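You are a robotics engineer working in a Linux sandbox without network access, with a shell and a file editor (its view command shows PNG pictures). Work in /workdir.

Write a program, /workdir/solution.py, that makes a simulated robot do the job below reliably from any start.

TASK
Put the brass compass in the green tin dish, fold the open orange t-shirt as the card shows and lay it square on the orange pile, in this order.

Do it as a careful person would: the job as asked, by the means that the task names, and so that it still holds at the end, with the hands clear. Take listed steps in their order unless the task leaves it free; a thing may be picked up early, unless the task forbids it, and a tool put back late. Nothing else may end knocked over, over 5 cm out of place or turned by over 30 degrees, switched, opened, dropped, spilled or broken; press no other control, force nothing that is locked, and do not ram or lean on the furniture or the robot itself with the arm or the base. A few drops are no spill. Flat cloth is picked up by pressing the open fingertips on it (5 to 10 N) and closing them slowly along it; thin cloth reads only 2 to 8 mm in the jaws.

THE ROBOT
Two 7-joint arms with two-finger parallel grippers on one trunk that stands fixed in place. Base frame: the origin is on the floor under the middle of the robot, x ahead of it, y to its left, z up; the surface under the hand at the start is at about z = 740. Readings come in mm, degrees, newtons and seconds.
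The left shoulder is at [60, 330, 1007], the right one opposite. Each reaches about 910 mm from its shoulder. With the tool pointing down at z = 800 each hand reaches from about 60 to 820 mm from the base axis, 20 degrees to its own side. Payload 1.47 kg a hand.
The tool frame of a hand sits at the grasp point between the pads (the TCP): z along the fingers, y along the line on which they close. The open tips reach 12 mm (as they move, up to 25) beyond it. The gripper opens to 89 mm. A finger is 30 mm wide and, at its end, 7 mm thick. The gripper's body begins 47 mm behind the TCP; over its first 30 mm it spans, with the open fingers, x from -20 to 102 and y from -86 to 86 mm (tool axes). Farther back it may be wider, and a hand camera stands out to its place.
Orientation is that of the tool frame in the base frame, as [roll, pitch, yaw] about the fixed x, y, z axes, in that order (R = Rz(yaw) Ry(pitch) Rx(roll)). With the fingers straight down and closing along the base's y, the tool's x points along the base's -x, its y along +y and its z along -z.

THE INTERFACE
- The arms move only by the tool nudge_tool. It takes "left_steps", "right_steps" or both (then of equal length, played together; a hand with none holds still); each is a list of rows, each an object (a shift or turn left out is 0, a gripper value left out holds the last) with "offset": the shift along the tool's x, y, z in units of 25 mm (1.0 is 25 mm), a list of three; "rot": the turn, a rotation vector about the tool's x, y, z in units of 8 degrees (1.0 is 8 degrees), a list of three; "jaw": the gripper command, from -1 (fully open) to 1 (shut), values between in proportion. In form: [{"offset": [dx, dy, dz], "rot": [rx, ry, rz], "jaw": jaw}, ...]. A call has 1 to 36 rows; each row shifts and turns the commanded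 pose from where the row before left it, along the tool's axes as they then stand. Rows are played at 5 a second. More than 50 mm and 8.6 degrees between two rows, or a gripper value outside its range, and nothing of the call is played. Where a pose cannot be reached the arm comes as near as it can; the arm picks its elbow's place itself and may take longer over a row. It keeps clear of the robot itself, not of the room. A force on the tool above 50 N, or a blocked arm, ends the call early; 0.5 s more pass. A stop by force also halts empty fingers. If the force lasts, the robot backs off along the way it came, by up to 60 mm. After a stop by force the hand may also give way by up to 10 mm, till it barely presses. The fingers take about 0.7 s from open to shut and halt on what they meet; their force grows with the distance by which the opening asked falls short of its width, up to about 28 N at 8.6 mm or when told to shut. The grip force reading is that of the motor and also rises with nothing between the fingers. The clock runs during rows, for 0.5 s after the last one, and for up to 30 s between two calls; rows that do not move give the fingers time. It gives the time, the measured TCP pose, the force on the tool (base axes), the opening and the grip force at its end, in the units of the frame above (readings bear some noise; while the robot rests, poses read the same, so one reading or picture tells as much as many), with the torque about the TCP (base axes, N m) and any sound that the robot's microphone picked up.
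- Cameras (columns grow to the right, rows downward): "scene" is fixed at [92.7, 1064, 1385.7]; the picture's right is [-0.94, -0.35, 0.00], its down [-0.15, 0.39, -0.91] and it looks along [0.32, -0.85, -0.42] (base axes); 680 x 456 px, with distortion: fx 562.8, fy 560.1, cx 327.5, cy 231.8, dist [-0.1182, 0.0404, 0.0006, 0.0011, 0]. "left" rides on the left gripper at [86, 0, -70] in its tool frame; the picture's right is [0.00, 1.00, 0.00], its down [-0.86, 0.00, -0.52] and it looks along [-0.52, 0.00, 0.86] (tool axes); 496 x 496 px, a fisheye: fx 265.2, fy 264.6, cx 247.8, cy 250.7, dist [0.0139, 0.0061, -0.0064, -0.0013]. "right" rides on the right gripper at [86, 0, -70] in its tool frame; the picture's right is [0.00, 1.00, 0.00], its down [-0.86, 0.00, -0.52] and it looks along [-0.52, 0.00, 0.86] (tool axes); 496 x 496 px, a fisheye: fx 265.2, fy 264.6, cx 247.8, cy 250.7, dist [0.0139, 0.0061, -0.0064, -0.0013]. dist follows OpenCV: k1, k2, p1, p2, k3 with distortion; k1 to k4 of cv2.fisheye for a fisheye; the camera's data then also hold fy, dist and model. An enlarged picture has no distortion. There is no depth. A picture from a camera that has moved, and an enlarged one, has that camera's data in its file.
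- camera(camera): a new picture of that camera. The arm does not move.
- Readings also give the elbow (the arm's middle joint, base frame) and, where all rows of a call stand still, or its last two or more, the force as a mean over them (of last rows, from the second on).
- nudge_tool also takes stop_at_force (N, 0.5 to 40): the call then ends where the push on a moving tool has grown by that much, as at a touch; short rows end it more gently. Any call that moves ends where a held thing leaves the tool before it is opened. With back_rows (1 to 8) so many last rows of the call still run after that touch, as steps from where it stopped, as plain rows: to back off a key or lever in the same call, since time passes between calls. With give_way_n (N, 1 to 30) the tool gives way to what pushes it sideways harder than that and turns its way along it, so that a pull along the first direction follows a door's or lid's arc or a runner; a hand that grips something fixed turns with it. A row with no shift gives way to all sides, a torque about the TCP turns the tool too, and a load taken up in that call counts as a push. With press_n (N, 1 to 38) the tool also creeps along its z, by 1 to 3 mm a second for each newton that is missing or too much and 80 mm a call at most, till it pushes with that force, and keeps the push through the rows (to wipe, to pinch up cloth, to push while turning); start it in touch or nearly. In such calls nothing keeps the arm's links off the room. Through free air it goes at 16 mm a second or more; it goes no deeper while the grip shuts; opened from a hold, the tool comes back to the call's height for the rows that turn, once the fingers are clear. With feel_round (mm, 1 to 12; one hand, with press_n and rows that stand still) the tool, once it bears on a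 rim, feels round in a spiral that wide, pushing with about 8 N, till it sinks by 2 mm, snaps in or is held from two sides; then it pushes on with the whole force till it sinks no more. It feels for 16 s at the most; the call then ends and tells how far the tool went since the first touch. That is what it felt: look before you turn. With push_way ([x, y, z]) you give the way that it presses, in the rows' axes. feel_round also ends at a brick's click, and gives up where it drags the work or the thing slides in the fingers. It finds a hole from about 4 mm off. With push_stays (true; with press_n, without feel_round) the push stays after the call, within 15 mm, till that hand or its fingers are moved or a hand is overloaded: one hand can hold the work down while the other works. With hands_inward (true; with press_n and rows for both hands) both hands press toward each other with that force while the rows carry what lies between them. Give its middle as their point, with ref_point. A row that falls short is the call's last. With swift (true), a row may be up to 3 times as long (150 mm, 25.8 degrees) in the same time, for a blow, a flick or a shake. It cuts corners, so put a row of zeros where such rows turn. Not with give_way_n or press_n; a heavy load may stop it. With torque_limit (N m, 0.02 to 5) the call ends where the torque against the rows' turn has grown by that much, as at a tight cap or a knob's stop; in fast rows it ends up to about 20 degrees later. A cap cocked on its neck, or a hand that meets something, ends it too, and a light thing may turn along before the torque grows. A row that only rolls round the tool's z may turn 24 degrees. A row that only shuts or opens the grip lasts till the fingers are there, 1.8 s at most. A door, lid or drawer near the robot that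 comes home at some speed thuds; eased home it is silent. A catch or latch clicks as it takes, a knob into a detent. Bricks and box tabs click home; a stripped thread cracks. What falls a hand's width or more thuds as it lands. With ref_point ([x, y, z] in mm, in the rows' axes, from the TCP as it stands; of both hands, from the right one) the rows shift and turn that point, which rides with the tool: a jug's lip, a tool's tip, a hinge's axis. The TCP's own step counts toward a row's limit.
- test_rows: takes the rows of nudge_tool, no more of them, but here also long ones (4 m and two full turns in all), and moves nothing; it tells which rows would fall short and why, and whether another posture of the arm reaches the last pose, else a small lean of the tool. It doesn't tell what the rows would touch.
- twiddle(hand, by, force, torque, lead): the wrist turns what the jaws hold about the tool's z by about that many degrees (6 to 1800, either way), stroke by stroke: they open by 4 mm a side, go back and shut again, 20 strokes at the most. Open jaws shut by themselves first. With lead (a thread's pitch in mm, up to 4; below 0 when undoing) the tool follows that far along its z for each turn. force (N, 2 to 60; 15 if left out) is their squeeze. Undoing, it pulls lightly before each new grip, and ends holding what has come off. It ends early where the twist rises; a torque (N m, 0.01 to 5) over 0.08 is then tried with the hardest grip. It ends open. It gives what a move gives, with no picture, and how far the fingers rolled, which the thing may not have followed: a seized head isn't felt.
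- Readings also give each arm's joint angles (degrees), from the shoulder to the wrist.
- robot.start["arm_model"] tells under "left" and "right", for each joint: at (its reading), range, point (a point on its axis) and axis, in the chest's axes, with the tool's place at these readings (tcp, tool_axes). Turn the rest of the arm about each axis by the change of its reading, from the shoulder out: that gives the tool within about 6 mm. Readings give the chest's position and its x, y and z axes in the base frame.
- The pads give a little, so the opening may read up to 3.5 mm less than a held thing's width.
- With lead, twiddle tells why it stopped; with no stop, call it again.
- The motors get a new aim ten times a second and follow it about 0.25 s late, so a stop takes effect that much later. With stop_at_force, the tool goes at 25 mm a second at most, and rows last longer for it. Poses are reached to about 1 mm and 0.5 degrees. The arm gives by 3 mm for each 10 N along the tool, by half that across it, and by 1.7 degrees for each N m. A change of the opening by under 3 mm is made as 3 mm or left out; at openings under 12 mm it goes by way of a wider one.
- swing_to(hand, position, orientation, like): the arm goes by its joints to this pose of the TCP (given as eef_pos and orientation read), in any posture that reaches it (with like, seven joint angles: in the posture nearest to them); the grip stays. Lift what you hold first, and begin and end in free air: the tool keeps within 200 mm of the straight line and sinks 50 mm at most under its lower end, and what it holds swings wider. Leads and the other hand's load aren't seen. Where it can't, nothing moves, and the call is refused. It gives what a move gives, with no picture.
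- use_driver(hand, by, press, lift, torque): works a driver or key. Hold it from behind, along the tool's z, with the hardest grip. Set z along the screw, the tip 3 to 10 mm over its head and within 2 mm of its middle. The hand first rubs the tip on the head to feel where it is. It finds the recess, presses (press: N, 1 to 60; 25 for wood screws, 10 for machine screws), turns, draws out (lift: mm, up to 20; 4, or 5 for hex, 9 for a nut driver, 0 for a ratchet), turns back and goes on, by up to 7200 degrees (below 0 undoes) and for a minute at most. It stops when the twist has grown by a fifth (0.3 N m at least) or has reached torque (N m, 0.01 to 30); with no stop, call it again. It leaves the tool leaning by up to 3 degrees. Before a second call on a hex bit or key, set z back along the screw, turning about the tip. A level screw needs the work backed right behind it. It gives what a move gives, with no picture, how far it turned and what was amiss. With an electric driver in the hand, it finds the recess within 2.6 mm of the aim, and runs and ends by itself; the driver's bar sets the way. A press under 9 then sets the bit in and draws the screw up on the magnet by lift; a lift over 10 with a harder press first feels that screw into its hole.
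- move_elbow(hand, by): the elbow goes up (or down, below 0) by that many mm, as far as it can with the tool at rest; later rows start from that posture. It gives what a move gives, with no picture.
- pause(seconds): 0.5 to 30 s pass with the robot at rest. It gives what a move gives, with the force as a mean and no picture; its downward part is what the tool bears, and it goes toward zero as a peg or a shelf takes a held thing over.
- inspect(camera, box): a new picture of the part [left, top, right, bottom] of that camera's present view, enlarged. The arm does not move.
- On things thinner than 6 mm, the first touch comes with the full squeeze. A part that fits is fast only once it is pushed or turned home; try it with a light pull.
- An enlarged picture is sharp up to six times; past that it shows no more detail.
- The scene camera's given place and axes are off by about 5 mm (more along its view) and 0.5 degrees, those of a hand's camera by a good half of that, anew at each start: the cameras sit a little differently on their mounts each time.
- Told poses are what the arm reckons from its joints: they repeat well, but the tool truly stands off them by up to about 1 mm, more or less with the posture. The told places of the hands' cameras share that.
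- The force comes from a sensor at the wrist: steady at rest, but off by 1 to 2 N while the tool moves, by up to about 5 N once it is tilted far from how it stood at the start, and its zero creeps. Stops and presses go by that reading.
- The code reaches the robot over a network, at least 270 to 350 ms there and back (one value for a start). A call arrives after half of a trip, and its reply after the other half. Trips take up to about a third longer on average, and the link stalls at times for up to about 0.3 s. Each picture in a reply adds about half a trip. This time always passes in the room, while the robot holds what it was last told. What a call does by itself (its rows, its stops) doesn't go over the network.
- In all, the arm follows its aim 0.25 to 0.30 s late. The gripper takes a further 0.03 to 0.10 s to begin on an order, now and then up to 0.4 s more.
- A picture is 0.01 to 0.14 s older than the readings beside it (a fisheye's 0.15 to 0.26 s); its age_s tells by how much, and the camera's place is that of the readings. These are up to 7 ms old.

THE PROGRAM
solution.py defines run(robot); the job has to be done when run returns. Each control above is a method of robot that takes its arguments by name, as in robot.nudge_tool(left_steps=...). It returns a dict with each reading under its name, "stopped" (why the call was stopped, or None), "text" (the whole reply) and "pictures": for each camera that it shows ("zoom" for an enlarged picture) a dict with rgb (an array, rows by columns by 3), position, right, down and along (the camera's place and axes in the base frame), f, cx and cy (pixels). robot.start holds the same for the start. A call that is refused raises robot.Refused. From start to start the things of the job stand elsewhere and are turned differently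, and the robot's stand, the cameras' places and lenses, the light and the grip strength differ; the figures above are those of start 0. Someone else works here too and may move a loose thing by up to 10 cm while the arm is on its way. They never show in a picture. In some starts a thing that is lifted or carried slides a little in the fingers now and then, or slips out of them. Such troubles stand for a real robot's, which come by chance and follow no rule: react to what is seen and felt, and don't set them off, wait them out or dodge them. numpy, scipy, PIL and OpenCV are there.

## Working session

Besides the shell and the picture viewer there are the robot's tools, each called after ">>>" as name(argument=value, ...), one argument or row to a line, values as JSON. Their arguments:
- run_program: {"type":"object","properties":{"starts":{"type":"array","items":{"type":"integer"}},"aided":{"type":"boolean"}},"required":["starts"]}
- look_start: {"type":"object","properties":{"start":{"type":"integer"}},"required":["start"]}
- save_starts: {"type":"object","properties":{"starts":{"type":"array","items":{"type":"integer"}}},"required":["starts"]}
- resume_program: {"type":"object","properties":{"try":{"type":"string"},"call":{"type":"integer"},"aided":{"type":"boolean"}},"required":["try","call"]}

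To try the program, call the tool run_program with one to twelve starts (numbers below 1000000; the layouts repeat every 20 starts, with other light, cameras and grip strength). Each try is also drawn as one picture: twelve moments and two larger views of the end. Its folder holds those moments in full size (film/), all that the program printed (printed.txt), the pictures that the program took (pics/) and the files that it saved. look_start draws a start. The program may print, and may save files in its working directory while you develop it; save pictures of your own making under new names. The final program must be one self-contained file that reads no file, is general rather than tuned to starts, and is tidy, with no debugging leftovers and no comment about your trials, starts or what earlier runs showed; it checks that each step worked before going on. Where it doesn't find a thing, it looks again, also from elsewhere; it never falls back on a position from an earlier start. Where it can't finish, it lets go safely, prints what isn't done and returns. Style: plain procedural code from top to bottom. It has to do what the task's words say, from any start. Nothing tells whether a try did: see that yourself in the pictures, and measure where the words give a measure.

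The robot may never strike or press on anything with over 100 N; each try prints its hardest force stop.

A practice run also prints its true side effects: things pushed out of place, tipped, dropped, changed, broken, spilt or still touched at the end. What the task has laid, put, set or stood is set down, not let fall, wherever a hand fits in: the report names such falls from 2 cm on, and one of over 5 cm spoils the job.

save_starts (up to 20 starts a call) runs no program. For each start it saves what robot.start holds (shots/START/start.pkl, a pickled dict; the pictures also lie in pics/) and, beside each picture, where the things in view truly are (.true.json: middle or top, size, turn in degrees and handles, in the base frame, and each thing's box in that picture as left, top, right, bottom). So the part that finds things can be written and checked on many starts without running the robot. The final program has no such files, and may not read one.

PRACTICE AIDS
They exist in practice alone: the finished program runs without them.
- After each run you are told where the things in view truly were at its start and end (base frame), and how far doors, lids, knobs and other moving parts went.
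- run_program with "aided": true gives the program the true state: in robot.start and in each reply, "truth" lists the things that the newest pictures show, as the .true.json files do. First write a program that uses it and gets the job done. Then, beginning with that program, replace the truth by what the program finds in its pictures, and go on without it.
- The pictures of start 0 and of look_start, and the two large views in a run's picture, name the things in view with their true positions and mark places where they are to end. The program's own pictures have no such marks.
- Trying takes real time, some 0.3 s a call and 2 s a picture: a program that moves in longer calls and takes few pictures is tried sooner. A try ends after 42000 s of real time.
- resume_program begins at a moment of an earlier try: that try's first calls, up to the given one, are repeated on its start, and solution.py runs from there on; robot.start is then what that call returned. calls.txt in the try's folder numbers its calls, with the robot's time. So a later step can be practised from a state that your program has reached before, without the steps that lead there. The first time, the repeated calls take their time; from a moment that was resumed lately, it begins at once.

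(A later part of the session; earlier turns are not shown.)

>>> run_program(
  starts=[64,65,66,67,68,69,70,71,72,73,74,75],
  aided=true,
)

```text
start 64: the program ran to its end; ended at 158 s after 77 calls; force stops 0; side effects: none; picture: runs/015_start64/film.png
truly, at the start (base frame, mm): brass compass middle [378.0, -116.0, 791.0], turned -68.0 degrees; compass dish top [597.0, -225.0, 744.0], turned -96.0 degrees; orange t-shirt middle [455.0, 203.0, 742.0], its own corners (two of the hem, then the upper outer ends) [[206.0, 342.0, 742.0], [244.0, 12.0, 742.0], [597.0, -35.0, 743.0], [541.0, 466.0, 743.0]], the middle of its top edge [657.0, 226.0, 742.0], 100% lying open; green tin dish middle [597.0, -225.0, 750.0], turned -96.0 degrees; folded orange t-shirt middle [383.0, -121.0, 771.0], turned -92.0 degrees; folded orange t-shirt middle [393.0, -119.0, 750.0], turned -94.0 degrees; folding card middle [785.0, -139.0, 873.0], turned -95.0 degrees
truly, at the end (base frame, mm): brass compass middle [594.0, -222.0, 753.0], turned -70.0 degrees; compass dish top [597.0, -225.0, 744.0], turned -96.0 degrees; orange t-shirt middle [376.0, -119.0, 793.0], its own corners (two of the hem, then the upper outer ends) [[484.0, -66.0, 792.0], [493.0, -145.0, 797.0], [418.0, -74.0, 791.0], [423.0, -162.0, 795.0]], the middle of its top edge [481.0, -135.0, 795.0], 29% lying open; folded orange t-shirt middle [383.0, -121.0, 771.0], turned -92.0 degrees; folded orange t-shirt middle [393.0, -119.0, 750.0], turned -94.0 degrees; green tin dish middle [597.0, -225.0, 750.0], turned -96.0 degrees
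Done: the compass is in the dish and the folded t-shirt lies on the pile.

start 65: the program ran to its end; ended at 162 s after 77 calls; force stops 0; side effects: none; picture: runs/015_start65/film.png
truly, at the start (base frame, mm): brass compass middle [394.0, -259.0, 791.0], turned -60.0 degrees; compass dish top [669.0, -198.0, 744.0], turned -97.0 degrees; orange t-shirt middle [521.0, 166.0, 742.0], its own corners (two of the hem, then the upper outer ends) [[271.0, 303.0, 742.0], [312.0, -28.0, 742.0], [666.0, -71.0, 743.0], [604.0, 430.0, 743.0]], the middle of its top edge [722.0, 190.0, 742.0], 100% lying open; folded orange t-shirt middle [399.0, -263.0, 771.0], turned -83.0 degrees; folded orange t-shirt middle [411.0, -254.0, 750.0], turned -86.0 degrees; green tin dish middle [669.0, -198.0, 750.0], turned -97.0 degrees; folding card middle [851.0, -72.0, 873.0], turned -91.0 degrees
truly, at the end (base frame, mm): brass compass middle [668.0, -201.0, 753.0], turned -67.0 degrees; compass dish top [669.0, -198.0, 744.0], turned -97.0 degrees; orange t-shirt middle [397.0, -265.0, 793.0], its own corners (two of the hem, then the upper outer ends) [[495.0, -209.0, 794.0], [513.0, -304.0, 795.0], [451.0, -228.0, 789.0], [451.0, -302.0, 794.0]], the middle of its top edge [503.0, -245.0, 790.0], 28% lying open; folded orange t-shirt middle [399.0, -263.0, 771.0], turned -83.0 degrees; folded orange t-shirt middle [411.0, -254.0, 750.0], turned -86.0 degrees; green tin dish middle [669.0, -198.0, 750.0], turned -97.0 degrees
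Done: the compass is in the dish and the folded t-shirt lies on the pile.

start 66: the program ran to its end; ended at 163 s after 77 calls; force stops 0; side effects: none; picture: runs/015_start66/film.png
truly, at the start (base frame, mm): brass compass middle [380.0, -145.0, 791.0], turned -69.0 degrees; compass dish top [597.0, -192.0, 744.0], turned -101.0 degrees; orange t-shirt middle [471.0, 216.0, 742.0], its own corners (two of the hem, then the upper outer ends) [[221.0, 353.0, 742.0], [262.0, 22.0, 742.0], [616.0, -21.0, 743.0], [554.0, 480.0, 743.0]], the middle of its top edge [672.0, 241.0, 742.0], 100% lying open; folded orange t-shirt middle [384.0, -150.0, 771.0], turned -93.0 degrees; folded orange t-shirt middle [394.0, -150.0, 750.0], turned -95.0 degrees; green tin dish middle [597.0, -192.0, 750.0], turned -101.0 degrees; folding card middle [771.0, -163.0, 873.0], turned -90.0 degrees
truly, at the end (base frame, mm): brass compass middle [600.0, -191.0, 753.0], turned -80.0 degrees; compass dish top [597.0, -192.0, 744.0], turned -101.0 degrees; orange t-shirt middle [376.0, -150.0, 793.0], its own corners (two of the hem, then the upper outer ends) [[485.0, -122.0, 791.0], [484.0, -183.0, 793.0], [429.0, -121.0, 791.0], [422.0, -200.0, 797.0]], the middle of its top edge [483.0, -151.0, 792.0], 28% lying open; folded orange t-shirt middle [384.0, -150.0, 771.0], turned -93.0 degrees; folded orange t-shirt middle [394.0, -150.0, 750.0], turned -95.0 degrees; green tin dish middle [597.0, -192.0, 750.0], turned -101.0 degrees
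Done: the compass is in the dish and the folded t-shirt lies on the pile.

start 67: the simulator could not run this start; take another

start 68: the program ran to its end; ended at 171 s after 77 calls; force stops 0; side effects: none; picture: runs/015_start68/film.png
truly, at the start (base frame, mm): brass compass middle [420.0, -151.0, 791.0], turned -76.0 degrees; compass dish top [650.0, -165.0, 744.0], turned -89.0 degrees; orange t-shirt middle [521.0, 216.0, 742.0], its own corners (two of the hem, then the upper outer ends) [[271.0, 353.0, 742.0], [312.0, 22.0, 742.0], [666.0, -21.0, 743.0], [604.0, 480.0, 743.0]], the middle of its top edge [722.0, 240.0, 742.0], 100% lying open; folded orange t-shirt middle [424.0, -157.0, 771.0], turned -100.0 degrees; folded orange t-shirt middle [433.0, -159.0, 750.0], turned -102.0 degrees; green tin dish middle [650.0, -165.0, 750.0], turned -89.0 degrees; folding card middle [822.0, -99.0, 873.0], turned -90.0 degrees
truly, at the end (base frame, mm): brass compass middle [651.0, -165.0, 753.0], turned -76.0 degrees; compass dish top [650.0, -165.0, 744.0], turned -89.0 degrees; orange t-shirt middle [417.0, -155.0, 794.0], its own corners (two of the hem, then the upper outer ends) [[542.0, -117.0, 787.0], [516.0, -197.0, 792.0], [471.0, -151.0, 787.0], [440.0, -187.0, 794.0]], the middle of its top edge [523.0, -166.0, 788.0], 27% lying open; folded orange t-shirt middle [423.0, -157.0, 771.0], turned -100.0 degrees; folded orange t-shirt middle [433.0, -159.0, 750.0], turned -102.0 degrees; green tin dish middle [650.0, -165.0, 750.0], turned -89.0 degrees
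Done: the compass is in the dish and the folded t-shirt lies on the pile.

start 69: the program ran to its end; ended at 79 s after 45 calls; force stops 0; side effects: none; picture: runs/015_start69/film.png
truly, at the start (base frame, mm): brass compass middle [380.0, -172.0, 791.0], turned -67.0 degrees; compass dish top [598.0, -186.0, 744.0], turned -85.0 degrees; orange t-shirt middle [471.0, 216.0, 742.0], its own corners (two of the hem, then the upper outer ends) [[221.0, 353.0, 742.0], [262.0, 22.0, 742.0], [616.0, -21.0, 743.0], [554.0, 480.0, 743.0]], the middle of its top edge [672.0, 241.0, 742.0], 100% lying open; folded orange t-shirt middle [385.0, -177.0, 771.0], turned -91.0 degrees; folded orange t-shirt middle [395.0, -175.0, 750.0], turned -93.0 degrees; green tin dish middle [598.0, -186.0, 750.0], turned -85.0 degrees; folding card middle [779.0, -138.0, 873.0], turned -91.0 degrees
truly, at the end (base frame, mm): brass compass middle [598.0, -189.0, 753.0], turned -58.0 degrees; compass dish top [598.0, -186.0, 744.0], turned -85.0 degrees; orange t-shirt middle [473.0, 209.0, 743.0], its own corners (two of the hem, then the upper outer ends) [[224.0, 340.0, 742.0], [263.0, 32.0, 742.0], [614.0, -12.0, 742.0], [559.0, 466.0, 742.0]], the middle of its top edge [674.0, 226.0, 742.0], 100% lying open; folding card middle [779.0, -138.0, 873.0], turned -91.0 degrees; folded orange t-shirt middle [385.0, -177.0, 771.0], turned -91.0 degrees; folded orange t-shirt middle [395.0, -175.0, 750.0], turned -93.0 degrees; green tin dish middle [598.0, -186.0, 750.0], turned -85.0 degrees
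Not done: fold the t-shirt and lay it square on the pile (the controller broke the call off; the robot may have moved).

start 70: the program ran to its end; ended at 165 s after 79 calls; force stops 0; side effects: none; picture: runs/015_start70/film.png
truly, at the start (base frame, mm): brass compass middle [366.0, -224.0, 791.0], turned -50.0 degrees; compass dish top [595.0, -183.0, 744.0], turned -100.0 degrees; orange t-shirt middle [455.0, 223.0, 742.0], its own corners (two of the hem, then the upper outer ends) [[204.0, 359.0, 742.0], [246.0, 29.0, 742.0], [601.0, -13.0, 743.0], [537.0, 488.0, 743.0]], the middle of its top edge [656.0, 248.0, 742.0], 100% lying open; green tin dish middle [595.0, -183.0, 750.0], turned -100.0 degrees; folded orange t-shirt middle [371.0, -227.0, 771.0], turned -74.0 degrees; folding card middle [784.0, -115.0, 873.0], turned -89.0 degrees; folded orange t-shirt middle [381.0, -216.0, 750.0], turned -77.0 degrees
truly, at the end (base frame, mm): brass compass middle [595.0, -185.0, 753.0], turned -60.0 degrees; compass dish top [595.0, -183.0, 744.0], turned -100.0 degrees; orange t-shirt middle [361.0, -230.0, 793.0], its own corners (two of the hem, then the upper outer ends) [[457.0, -168.0, 791.0], [477.0, -235.0, 792.0], [398.0, -190.0, 791.0], [410.0, -256.0, 794.0]], the middle of its top edge [460.0, -201.0, 790.0], 28% lying open; folded orange t-shirt middle [371.0, -227.0, 771.0], turned -74.0 degrees; folded orange t-shirt middle [381.0, -216.0, 750.0], turned -77.0 degrees; green tin dish middle [595.0, -183.0, 750.0], turned -100.0 degrees
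Not done: fold the t-shirt and lay it square on the pile (an edge of the folded t-shirt is 20 mm off the pile's).

start 71: the program ran to its end; ended at 165 s after 77 calls; force stops 0; side effects: none; picture: runs/015_start71/film.png
truly, at the start (base frame, mm): brass compass middle [405.0, -257.0, 791.0], turned -62.0 degrees; compass dish top [631.0, -222.0, 744.0], turned -78.0 degrees; orange t-shirt middle [521.0, 216.0, 742.0], its own corners (two of the hem, then the upper outer ends) [[271.0, 353.0, 742.0], [312.0, 22.0, 742.0], [666.0, -21.0, 743.0], [604.0, 481.0, 743.0]], the middle of its top edge [722.0, 241.0, 742.0], 100% lying open; folded orange t-shirt middle [410.0, -261.0, 771.0], turned -86.0 degrees; folded orange t-shirt middle [422.0, -255.0, 750.0], turned -89.0 degrees; green tin dish middle [631.0, -222.0, 750.0], turned -78.0 degrees
truly, at the end (base frame, mm): brass compass middle [633.0, -223.0, 753.0], turned -50.0 degrees; compass dish top [631.0, -222.0, 744.0], turned -78.0 degrees; orange t-shirt middle [398.0, -261.0, 792.0], its own corners (two of the hem, then the upper outer ends) [[515.0, -202.0, 790.0], [524.0, -299.0, 793.0], [437.0, -242.0, 791.0], [468.0, -247.0, 787.0]], the middle of its top edge [491.0, -266.0, 787.0], 32% lying open; folded orange t-shirt middle [410.0, -261.0, 771.0], turned -86.0 degrees; folded orange t-shirt middle [422.0, -255.0, 750.0], turned -89.0 degrees; green tin dish middle [631.0, -222.0, 750.0], turned -78.0 degrees
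Done: the compass is in the dish and the folded t-shirt lies on the pile.

start 72: the simulator could not run this start; take another

start 73: the program ran to its end; ended at 174 s after 77 calls; force stops 0; side effects: none; picture: runs/015_start73/film.png
truly, at the start (base frame, mm): brass compass middle [422.0, -116.0, 791.0], turned -87.0 degrees; compass dish top [644.0, -216.0, 744.0], turned -84.0 degrees; orange t-shirt middle [521.0, 266.0, 742.0], its own corners (two of the hem, then the upper outer ends) [[271.0, 403.0, 742.0], [312.0, 72.0, 742.0], [666.0, 29.0, 743.0], [604.0, 530.0, 743.0]], the middle of its top edge [722.0, 290.0, 742.0], 100% lying open; folded orange t-shirt middle [424.0, -122.0, 771.0], turned -110.0 degrees; folded orange t-shirt middle [434.0, -119.0, 750.0], turned -113.0 degrees; green tin dish middle [644.0, -216.0, 750.0], turned -84.0 degrees; folding card middle [825.0, -103.0, 873.0], turned -89.0 degrees
truly, at the end (base frame, mm): brass compass middle [642.0, -217.0, 753.0], turned -80.0 degrees; compass dish top [644.0, -216.0, 744.0], turned -84.0 degrees; orange t-shirt middle [423.0, -116.0, 793.0], its own corners (two of the hem, then the upper outer ends) [[542.0, -127.0, 797.0], [520.0, -201.0, 792.0], [465.0, -125.0, 787.0], [456.0, -165.0, 794.0]], the middle of its top edge [514.0, -150.0, 789.0], 29% lying open; folded orange t-shirt middle [424.0, -122.0, 771.0], turned -110.0 degrees; folded orange t-shirt middle [434.0, -119.0, 750.0], turned -113.0 degrees; green tin dish middle [644.0, -216.0, 750.0], turned -84.0 degrees
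Done: the compass is in the dish and the folded t-shirt lies on the pile.

start 74: the simulator could not run this start; take another

start 75: the program ran to its end; ended at 165 s after 79 calls; force stops 0; side effects: none; picture: runs/015_start75/film.png
truly, at the start (base frame, mm): brass compass middle [350.0, -144.0, 791.0], turned -60.0 degrees; compass dish top [571.0, -125.0, 744.0], turned -91.0 degrees; orange t-shirt middle [471.0, 266.0, 742.0], its own corners (two of the hem, then the upper outer ends) [[221.0, 403.0, 742.0], [261.0, 72.0, 742.0], [616.0, 29.0, 743.0], [554.0, 530.0, 743.0]], the middle of its top edge [672.0, 291.0, 742.0], 100% lying open; folded orange t-shirt middle [356.0, -148.0, 771.0], turned -84.0 degrees; folded orange t-shirt middle [368.0, -140.0, 750.0], turned -86.0 degrees; green tin dish middle [571.0, -125.0, 750.0], turned -91.0 degrees; folding card middle [785.0, -31.0, 873.0], turned -87.0 degrees
truly, at the end (base frame, mm): brass compass middle [571.0, -129.0, 753.0], turned -62.0 degrees; compass dish top [571.0, -125.0, 744.0], turned -91.0 degrees; orange t-shirt middle [348.0, -143.0, 793.0], its own corners (two of the hem, then the upper outer ends) [[457.0, -75.0, 791.0], [464.0, -148.0, 793.0], [386.0, -131.0, 786.0], [386.0, -182.0, 794.0]], the middle of its top edge [447.0, -126.0, 788.0], 28% lying open; folded orange t-shirt middle [356.0, -148.0, 771.0], turned -84.0 degrees; folded orange t-shirt middle [368.0, -140.0, 750.0], turned -86.0 degrees; green tin dish middle [571.0, -125.0, 750.0], turned -91.0 degrees
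Not done: fold the t-shirt and lay it square on the pile (an edge of the folded t-shirt is 17 mm off the pile's).
```

```bash
cd /workdir; ls; ls runs | tail -15; cat mk.sh; wc -l src/*.py
```

```text
data.py
exp
geo.py
ik.py
meas.py
mk.sh
multi.py
ov.py
pics
rect.py
runs
sheet.py
shots
solution.py
src
start0
strip.py
strips.py
t1.py
t2.py
t3.py
t4.py
t5.py
t6.py
t7.py
t8.py
t9.py
view
014_start61
014_start62
014_start63
015_start64
015_start65
015_start66
015_start67
015_start68
015_start69
015_start70
015_start71
015_start72
015_start73
015_start74
015_start75
#!/bin/bash
cd /workdir; cat src/a_head.py src/b_see.py src/c_move.py src/d_job.py "$@" > solution.py
   67 src/a_head.py
  161 src/b_see.py
  123 src/c_move.py
  292 src/d_job.py
   75 src/dev.py
  718 total
```

```bash
cd /workdir; cat src/a_head.py src/c_move.py
```

```text
"""Put the compass in the dish, fold the t-shirt and lay it on the pile.

The fold is the card's: both sides go to the back, then the hem goes behind the
collar. Each fold line is pinched up with both hands, lifted till the loose part
hangs, and laid down over that part, so the shirt stays face up throughout.

Lengths are in mm and angles in degrees. A place is (x, y, yaw) in the base
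frame. A thing's own axes are u (for a shirt: from hem to collar) and v (left).
"""
import cv2
import numpy as np
from scipy.spatial.transform import Rotation

TABLE = 740.0
SHOULDERS = {"left": np.array([60.0, 330.0, 1007.0]), "right": np.array([60.0, -330.0, 1007.0])}
SIDES = {"left": 1, "right": -1}
FINGER = 25.0        # from the TCP to the shut fingertips
WIDE = 89.0          # the gripper's full opening

COMPASS_WIDTH, COMPASS_HEIGHT = 50.0, 19.0
DISH_HEIGHT = 20.0
PILE_HEIGHT = 42.0   # nominal; it is felt before the shirt is laid on it
FOLD_V = 82.0        # the side folds, from the shirt's middle line
FOLD_U = 223.0       # the cross fold, from the hem

# Left halves of outlines, as (u, v).
OPEN_HALF = [(-1, 0), (-1, 166), (259, 166), (247, 203), (337, 260), (400, 157),
             (433, 68), (445, 54), (434, 30), (431, 0)]
FOLDED_HALF = [(-1, 0), (-1, FOLD_V + 3), (422, FOLD_V + 2), (426, 68), (437, 54), (424, 30), (421, 0)]
PILE_HALF = [(-114, 0), (-112, 56), (-105, 78), (-88, 88), (80, 91), (90, 82), (98, 60),
             (107, 50), (98, 25), (96, 0)]
DISH_HALF = [(-51, 0), (-51, 50), (-40, 60), (40, 60), (51, 50), (51, 0)]
RIM_HALF = [(-9, 0), (-9, 23), (9, 23), (9, 0)]
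DIAL_HALF = [(-23 * np.cos(a), 23 * np.sin(a)) for a in np.linspace(0, np.pi, 13)]


class Unfinished(Exception):
    """The job can't go on; the message says why."""


# ---------------------------------------------------------------- geometry

def turn(axis, angle):
    return Rotation.from_euler(axis, angle, degrees=True).as_matrix()


def at(place, u, v, z):
    """The base-frame point that lies at (u, v) of a place, at height z."""
    c, s = np.cos(np.radians(place[2])), np.sin(np.radians(place[2]))
    return np.stack(np.broadcast_arrays(place[0] + c * u - s * v, place[1] + s * u + c * v, z), -1)


def own(place, points):
    """The (u, v) of base-frame points in a place's axes."""
    return (np.asarray(points)[..., :2] - place[:2]) @ turn("z", place[2])[:2, :2]


def outline(left_half, right_half=None):
    right = np.array(right_half or left_half, float)[-2:0:-1] * [1, -1]
    return np.vstack([np.array(left_half, float), right])


def depth_inside(thing, place, point):
    """How far a point lies inside a thing's outline (below 0: outside)."""
    u, v = own(place, point)
    return cv2.pointPolygonTest(thing["outline"].astype(np.float32), (float(u), float(v)), True)


# ---------------------------------------------------------------- moving

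readings = {}

# Fingertip place, spin of the tool about the vertical, and the arm's posture there.
STANCES = {
    ("left", "down"): ((420, 200, 1055), 0, (-7, -15, 20, 118, 5, 76, -162)),
    ("right", "down"): ((400, -180, 1020), 0, (25, -15, 0, 125, 0, 70, -152)),
    ("right", "along"): ((350, -140, 950), -180, (45, -5, 0, 130, 0, 55, 40)),
    ("left", "across"): ((480, 300, 920), 270, (10, -4, 0, 126, 18, 54, 98)),
    ("right", "across"): ((450, -80, 920), 90, (36, 17, 0, 101, 16, 56, 111)),
}


def tool(yaw, spin=0, lean=0):
    """Fingers down and closing along v, then spun about the vertical, then leaning toward +u."""
    return turn("z", yaw) @ turn("y", -lean) @ turn("z", spin) @ np.diag([-1.0, 1.0, -1.0])


def axes(hand):
    return Rotation.from_euler("xyz", readings[hand + "_orientation"], degrees=True).as_matrix()


def tip(hand):
    return np.array(readings[hand + "_eef_pos"]) + FINGER * axes(hand)[:, 2]


def gap(hand):
    return readings[hand + "_finger_gap"]


def jaw(opening):
    return float(np.clip(1 - 2 * opening / WIDE, -1, 1))


def lean_to_reach(targets, yaw):
    """The least lean along u at which each (hand, fingertip point) is in easy reach."""
    def strain(lean):
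        worst = 0
        for hand, point in targets:
            wrist = point - 272 * tool(yaw, 0, lean)[:, 2] - SHOULDERS[hand]
            out = np.hypot(wrist[0], wrist[1])
            worst = max(worst, 200 - out, out - 62 - np.sqrt(649 ** 2 - wrist[2] ** 2))
        return worst
    return min(sorted(range(-14, 31), key=abs), key=strain)


def move(robot, paths, step=40, **options):
    """Take the hands together through their lists of (fingertip point, axes, opening),
    at `step` mm a row. Tells whether they got to the end."""
    poses = {hand: [(tip(hand), axes(hand), None)] for hand in paths}
    for leg in zip(*paths.values()):
        legs, count = {}, 1
        for hand, (point, rotation, opening) in zip(paths, leg):
            start, start_rotation, _ = poses[hand][-1]
            swing = Rotation.from_matrix(start_rotation.T @ rotation).as_rotvec()
            legs[hand] = (start, point - start, start_rotation, swing, opening)
            count = max(count, np.linalg.norm(point - start) / step, np.degrees(np.linalg.norm(swing)) / 7)
        count = int(np.ceil(count))
        for hand, (start, shift, start_rotation, swing, opening) in legs.items():
            for share in np.arange(1, count + 1) / count:
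                rotation = start_rotation @ Rotation.from_rotvec(share * swing).as_matrix()
                poses[hand].append((start + share * shift, rotation, opening))
    rows = {hand: [] for hand in paths}
    for hand in paths:
        for (before, old, _), (after, new, opening) in zip(poses[hand], poses[hand][1:]):
            shift = (after - FINGER * new[:, 2]) - (before - FINGER * old[:, 2])
            rows[hand].append({"offset": (old.T @ shift / 25).tolist(), "jaw": jaw(opening),
                               "rot": (Rotation.from_matrix(old.T @ new).as_rotvec(degrees=True) / 8).tolist()})
    for first in range(0, len(rows[hand]), 36):
        steps = {hand + "_steps": rows[hand][first:first + 36] for hand in paths}
        readings.update(robot.nudge_tool(**steps, **options))
        if readings["stopped"]:
            return False
    return all(np.linalg.norm(tip(hand) - paths[hand][-1][0]) < 10 for hand in paths)


def grip(robot, hands, openings, **options):
    """Work the fingers alone, one opening a row."""
    rows = [{"jaw": jaw(opening)} for opening in openings]
    readings.update(robot.nudge_tool(**{hand + "_steps": rows for hand in hands}, **options))


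def rise(robot, hands, height, opening):
    paths = {hand: [(np.r_[tip(hand)[:2], max(tip(hand)[2], height)], axes(hand), opening)] for hand in hands}
    move(robot, paths)


def touch_down(robot, hand, lowest, opening):
    """Lower a hand gently till it meets something. Tells whether it did."""
    move(robot, {hand: [(np.r_[tip(hand)[:2], lowest], axes(hand), opening)]}, step=4, stop_at_force=3)
    return bool(readings["stopped"])


def take_stance(robot, hand, name):
    point, spin, posture = STANCES[hand, name]
    rotation = tool(0, spin)
    readings.update(robot.swing_to(
        hand=hand, position=(np.array(point) - FINGER * rotation[:, 2]).tolist(), like=list(posture),
        orientation=Rotation.from_matrix(rotation).as_euler("xyz", degrees=True).tolist()))


def photo(robot, hand):
    return robot.camera(camera=hand)["pictures"][hand]


def views(robot, hand, over, height):
    """Pictures from an empty hand above a point, then from other places around it."""
    for shift in ((0, 0), (90, 0), (0, 90), (0, -90), (-60, 0)):
        point = np.array([np.clip(over[0] + shift[0], 300, 620), over[1] + shift[1], height])
        if np.linalg.norm(point - tip(hand)) > 5 or gap(hand) < WIDE - 5:
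            move(robot, {hand: [(point, axes(hand), WIDE)]})
        yield photo(robot, hand)


def find(robot, hand, thing, over, near, within):
    for picture in views(robot, hand, over, TABLE + 280):
        place = locate(picture, thing, near, within)
        if place is not None:
            return place
    raise Unfinished(f"the {thing['name']} was not found")
```

```bash
cd /workdir; cat src/d_job.py
```

```text
# ---------------------------------------------------------------- the compass

RIGHT_OF_TABLE = np.array([400.0, -180.0])


def look_at_right_side(robot, pile=None):
    """The places of the pile, the dish and the compass, and which look the compass has."""
    dish = None
    for look, within in ((COMPASS, 290), (TIPPED_COMPASS, 140)):
        for picture in views(robot, "right", RIGHT_OF_TABLE, TABLE + 280):
            pile = locate(picture, PILE, (450, -180), 260) if pile is None else pile
            dish = locate(picture, DISH, (550, -180), 330) if dish is None else dish
            if pile is not None and dish is not None:
                compass = locate_compass(picture, look, pile, 0.4 * pile + 0.6 * dish, within)
                if compass is not None:
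                    return pile, dish, compass, look
    raise Unfinished(f"the {'pile' if pile is None else 'dish' if dish is None else 'compass'} was not found")


def lies_in_dish(compass, dish):
    return depth_inside(DISH, dish, compass) > COMPASS_WIDTH / 2 - 2


def easy_yaw(yaw):
    """Of the two yaws that close the fingers along the same line, the one that suits the right wrist."""
    return (yaw + 135) % 180 - 135


def free_yaw(compass, pile, dish):
    """The yaw nearest to straight at which both fingers come down clear of the pile's and the dish's edges."""
    def clearance(yaw):
        fingers = at((compass[0], compass[1], yaw), 0, np.array([-40, 40]), 0)
        room = [abs(depth_inside(DISH, dish, finger)) for finger in fingers]
        if compass[3] < TABLE + 10:
            room += [-depth_inside(PILE, pile, finger) for finger in fingers]
        return min(room + [22])
    return max((0, -30, 30, -60, -90), key=clearance)


def pick_compass(robot, compass, look, pile, dish):
    """Tells whether the right hand holds the compass afterwards."""
    hover = TABLE + PILE_HEIGHT + 75
    for _ in range(4):
        rotation = tool(free_yaw(compass, pile, dish) if look is COMPASS else easy_yaw(compass[2]))
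        move(robot, {"right": [(at(compass, 0, 0, hover), rotation, WIDE)]})
        aim, compass = compass, locate_compass(photo(robot, "right"), look, pile, compass, 130)
        if compass is None:
            return False
        if np.linalg.norm(compass[:2] - aim[:2]) < 12:
            break
    top = compass[3] + look["height"]
    move(robot, {"right": [(at(compass, 0, 0, z), rotation, 74) for z in (top + 20, top)]})
    blocked = touch_down(robot, "right", compass[3] + 2, 74)
    if not blocked or tip("right")[2] < top - 14:
        grip(robot, ["right"], [0])
        if abs(gap("right") - COMPASS_WIDTH) < 6:
            return True
        grip(robot, ["right"], [74])
    rise(robot, ["right"], hover, 74)
    return False


def place_compass(robot, dish):
    """Carry the compass low to the dish, which the left hand's camera watches, and set it down."""
    height = TABLE + PILE_HEIGHT + 18
    rise(robot, ["right"], height, 0)
    for _ in range(4):
        move(robot, {"right": [(at(dish, 0, 0, height), tool(easy_yaw(dish[2])), 0)]})
        seen = locate(photo(robot, "left"), DISH, dish, 130)
        if gap("right") < 30 or seen is None or np.linalg.norm(seen[:2] - dish[:2]) < 14:
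            break
        dish = seen
    if gap("right") > 30:
        move(robot, {"right": [(np.r_[tip("right")[:2], TABLE + DISH_HEIGHT + 14], axes("right"), 0)]})
        touch_down(robot, "right", TABLE, 0)
    grip(robot, ["right"], [62, 62])
    rise(robot, ["right"], TABLE + 140, 62)


def put_compass_in_dish(robot):
    take_stance(robot, "right", "down")
    take_stance(robot, "left", "down")
    for _ in range(6):
        move(robot, {"right": [(np.r_[RIGHT_OF_TABLE, TABLE + 280], tool(0), WIDE)],
                     "left": [(np.array([450, 110, TABLE + 300]), tool(0), WIDE)]})
        pile, dish, compass, look = look_at_right_side(robot)
        if lies_in_dish(compass, dish):
            return pile, dish
        if pick_compass(robot, compass, look, pile, dish):
            place_compass(robot, dish)
    raise Unfinished("the compass would not stay in the dish")


def feel_pile_top(robot, pile):
    expected = TABLE + PILE_HEIGHT
    move(robot, {"right": [(at(pile, 0, 0, expected + 70), tool(0), 0), (at(pile, 0, 0, expected + 25), tool(0), 0)]})
    felt = touch_down(robot, "right", expected - 25, 0)
    top = tip("right")[2]
    rise(robot, ["right"], TABLE + 190, WIDE)
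    if not felt:
        raise Unfinished("the pile is not where it was seen")
    return top


# ---------------------------------------------------------------- the shirt

LEFT_OF_TABLE = np.array([420.0, 210.0])

# Where each hand pinches: u, v and the tool's spin. For the side folds, v counts from the fold line.
SIDE_GRIPS = {"left": (402, 4, 0), "right": (20, 0, -180)}
CROSS_GRIPS = {"left": (FOLD_U - 2, 69, 270), "right": (FOLD_U + 2, -69, 90)}
SIDE_BITE, CROSS_BITE = 34, 50    # the openings from which the fingers gather the cloth
PRESS = 7
CROSS_PULL, CROSS_OVER, CROSS_END, CROSS_OPEN, CROSS_SWEEP, CROSS_LOW = 2, 55, -83, 24, 35, 18


def both_hold():
    return all(gap(hand) > 2.3 for hand in SIDES)


def look_at_shirt(robot):
    """How far the shirt is folded, and its place (the middle of the hem)."""
    for picture in views(robot, "left", LEFT_OF_TABLE, TABLE + 315):
        for stage in (OPEN_SHIRT, HALF_SHIRT, STRIP):
            place = locate(picture, stage, (280, 200), 200)
            if place is not None:
                if print_middle(picture, place, (220, 350), TABLE + stage["height"]) is None:
                    raise Unfinished("the t-shirt does not lie face up")
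                return stage, place, picture
    raise Unfinished("the t-shirt was not found lying flat")


def pinch_line(robot, stage, place, overview, grips, bite):
    """Pinch up the cloth with both hands, each at its (u, v, spin, lean).
    Gives the shirt's place as seen from close by, or None if they don't both hold it."""
    z = TABLE + stage["height"]

    def poses(height):
        return {hand: [(at(place, u, v, z + height + 15 * abs(np.sin(np.radians(lean)))),
                        tool(place[2], spin, lean), bite)] for hand, (u, v, spin, lean) in grips.items()}

    if not move(robot, poses(90)):
        return None
    close_views = [photo(robot, hand) for hand in grips]
    if fit(close_views, stage, place, z)[2] < 0.6:
        return None
    place = fit(close_views + [overview], stage, place, z)[0]
    move(robot, poses(2))
    grip(robot, grips, [bite] * 4 + [0], press_n=PRESS)
    if both_hold():
        move(robot, {hand: [(tip(hand) + [0, 0, 28], axes(hand), 0)] for hand in grips}, step=14)
        if both_hold():
            return place
        move(robot, poses(2), step=14)
    grip(robot, grips, [bite, bite])
    move(robot, poses(90))
    return None


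def fold_side(robot, stage, place, overview, obstacles):
    """Fold the right side of the open shirt, or the left side of the half-folded one, to the back."""
    if stage is OPEN_SHIRT:
        # The lay-down drags the shirt flat and toward the middle of the table, as far as there is room.
        line, outward, height, run = -FOLD_V, -1, 172, 190
        end = max(np.clip(55 - place[1], -200, -110), own(place, obstacles)[:, 1].max() + 65)
        slide = (end - line) * np.tan(np.radians(place[2])) - 5
    else:
        # The first fold must stay on the table: no higher than the shirt is wide, and no drag.
        line, outward, height, run = FOLD_V, 1, 2 * FOLD_V - 14, 2 * FOLD_V - 10
        end, slide = line + 2, 0
    top = end - outward * run
    far_u = SIDE_GRIPS["left"][0]
    lean = lean_to_reach([("left", at(place, far_u, line, TABLE + 90)),
                          ("left", at(place, far_u + slide, top, TABLE + height)),
                          ("left", at(place, far_u + slide, end + outward * 35, TABLE + 90))], place[2])
    grips = {hand: (u, line + v, spin, lean if hand == "left" else 0) for hand, (u, v, spin) in SIDE_GRIPS.items()}
    place = pinch_line(robot, stage, place, overview, grips, SIDE_BITE)
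    if place is None:
        return
    held = {hand: (own(place, tip(hand))[0] + 2 * SIDES[hand] + slide, axes(hand)) for hand in grips}

    def through(*points):
        return {hand: [(at(place, u, v + SIDE_GRIPS[hand][1], TABLE + 2 + z), rotation, opening)
                       for v, z, opening in points] for hand, (u, rotation) in held.items()}

    move(robot, through((line + 0.8 * (top - line), 0.9 * height, 0), (top, height, 0), (top, height, 0)), step=22)
    if not both_hold():
        end = line
    move(robot, through((end - outward * 15, 25, 0), (end, 12, 0)), step=18)
    clear = end + outward * 35
    move(robot, through(*[(end, 12, 16)] * 3, (clear, 14, 16)), step=10)
    move(robot, through((clear, 90, SIDE_BITE)))
    move(robot, {"left": [(np.r_[LEFT_OF_TABLE, TABLE + 315], tool(0), WIDE)],
                 "right": [(np.array(STANCES["right", "along"][0]), tool(0, -180), WIDE)]})


def fold_sides(robot, pile, dish):
    obstacles = np.vstack([at(pile, *PILE["outline"].T, 0), at(dish, *DISH["outline"].T, 0)])
    take_stance(robot, "right", "along")
    for _ in range(7):
        stage, place, overview = look_at_shirt(robot)
        if stage is STRIP:
            return place, overview
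        fold_side(robot, stage, place, overview, obstacles)
    raise Unfinished("the sides could not be folded in")


def fold_onto_pile(robot, strip, overview, pile, pile_top):
    """Lift the strip by its middle, so that the hem hangs behind the collar, and lay it on the pile.
    Tells whether the hands got hold of it."""
    take_stance(robot, "left", "across")
    grips = {hand: (u, v, spin, 0) for hand, (u, v, spin) in CROSS_GRIPS.items()}
    strip = pinch_line(robot, STRIP, strip, overview, grips, CROSS_BITE)
    if strip is None:
        return False
    held = {hand: own(strip, tip(hand))[1] + CROSS_PULL * SIDES[hand] for hand in grips}

    def through(*points):
        paths = {hand: [] for hand in grips}
        for place, u, z, opening in points:
            tips = [(hand, at(place, u, v, z)) for hand, v in held.items()]
            lean = lean_to_reach(tips, place[2])
            for hand, point in tips:
                paths[hand].append((point, tool(place[2], CROSS_GRIPS[hand][2], lean), opening))
        return paths

    hang = FOLD_U - CROSS_BITE / 2 + 5
    start, end, low = 114 + CROSS_OVER, CROSS_END, pile_top + CROSS_LOW
    move(robot, through((strip, FOLD_U, pile_top + hang + 15, 0)), step=20)
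    move(robot, through((pile, start, pile_top + hang + 15, 0), (pile, start, pile_top + hang, 0)), step=22)
    move(robot, through((pile, start - 90, pile_top + hang - 45, 0), (pile, end + 20, low + 16, 0),
                        (pile, end, low, 0)), step=18)
    move(robot, through(*[(pile, end, low, CROSS_OPEN)] * 3, (pile, end - CROSS_SWEEP, low + 4, CROSS_OPEN)), step=10)
    move(robot, through((pile, end - CROSS_SWEEP, low + 55, CROSS_OPEN), (pile, 0, pile_top + 180, CROSS_OPEN)))
    return True


def fold_and_stack(robot, pile, dish, pile_top):
    for _ in range(3):
        strip, overview = fold_sides(robot, pile, dish)
        take_stance(robot, "right", "across")
        pile = find(robot, "right", PILE, at(pile, -60, 86, 0), pile, 125)
        laid = fold_onto_pile(robot, strip, overview, pile, pile_top)
        rise(robot, SIDES, TABLE + 190, WIDE)
        take_stance(robot, "left", "down")
        if laid:
            take_stance(robot, "right", "down")
            return pile
    raise Unfinished("the t-shirt could not be picked up by its middle")


def check_stack(robot, pile, pile_top):
    """Measure the laid shirt's outline against the pile's."""
    z = pile_top + 14
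    for picture in views(robot, "right", pile, TABLE + 300):
        points, normals, offsets = edge_offsets([picture], PILE, pile, z, 30)
        sides = [offsets[normals @ direction > 0.7] for direction in ((1, 0), (-1, 0), (0, 1), (0, -1))]
        if all(np.isfinite(side).sum() > 8 for side in sides):
            worst = max(abs(np.nanmedian(side)) for side in sides)
            if worst > 15:
                raise Unfinished(f"an edge of the folded t-shirt is {worst:.0f} mm off the pile's")
            if print_middle(picture, pile, (-100, 20), z) is None:
                raise Unfinished("the folded t-shirt does not show its front on top")
            return
    raise Unfinished("the folded t-shirt's edges were not seen on the pile")


# ---------------------------------------------------------------- the job

def let_go(robot):
    """Set down whatever the hands hold, and lift them clear."""
    for hand in SIDES:
        if 1 < gap(hand) < 55 and readings[hand + "_gripper_force"] > 2:
            touch_down(robot, hand, TABLE + 5, 0)
            grip(robot, [hand], [gap(hand) + 15] * 2)
        rise(robot, [hand], TABLE + 190, max(gap(hand), 20))


def run(robot):
    readings.update(robot.start)
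    left_to_do = ["put the compass in the dish", "fold the t-shirt and lay it square on the pile"]
    try:
        pile, dish = put_compass_in_dish(robot)
        left_to_do.pop(0)
        pile_top = feel_pile_top(robot, pile)
        pile = fold_and_stack(robot, pile, dish, pile_top)
        check_stack(robot, pile, pile_top)
        print("Done: the compass is in the dish and the folded t-shirt lies on the pile.")
    except (Unfinished, robot.Refused) as trouble:
        print(f"Not done: {'; '.join(left_to_do)} ({trouble}).")
        let_go(robot)
```

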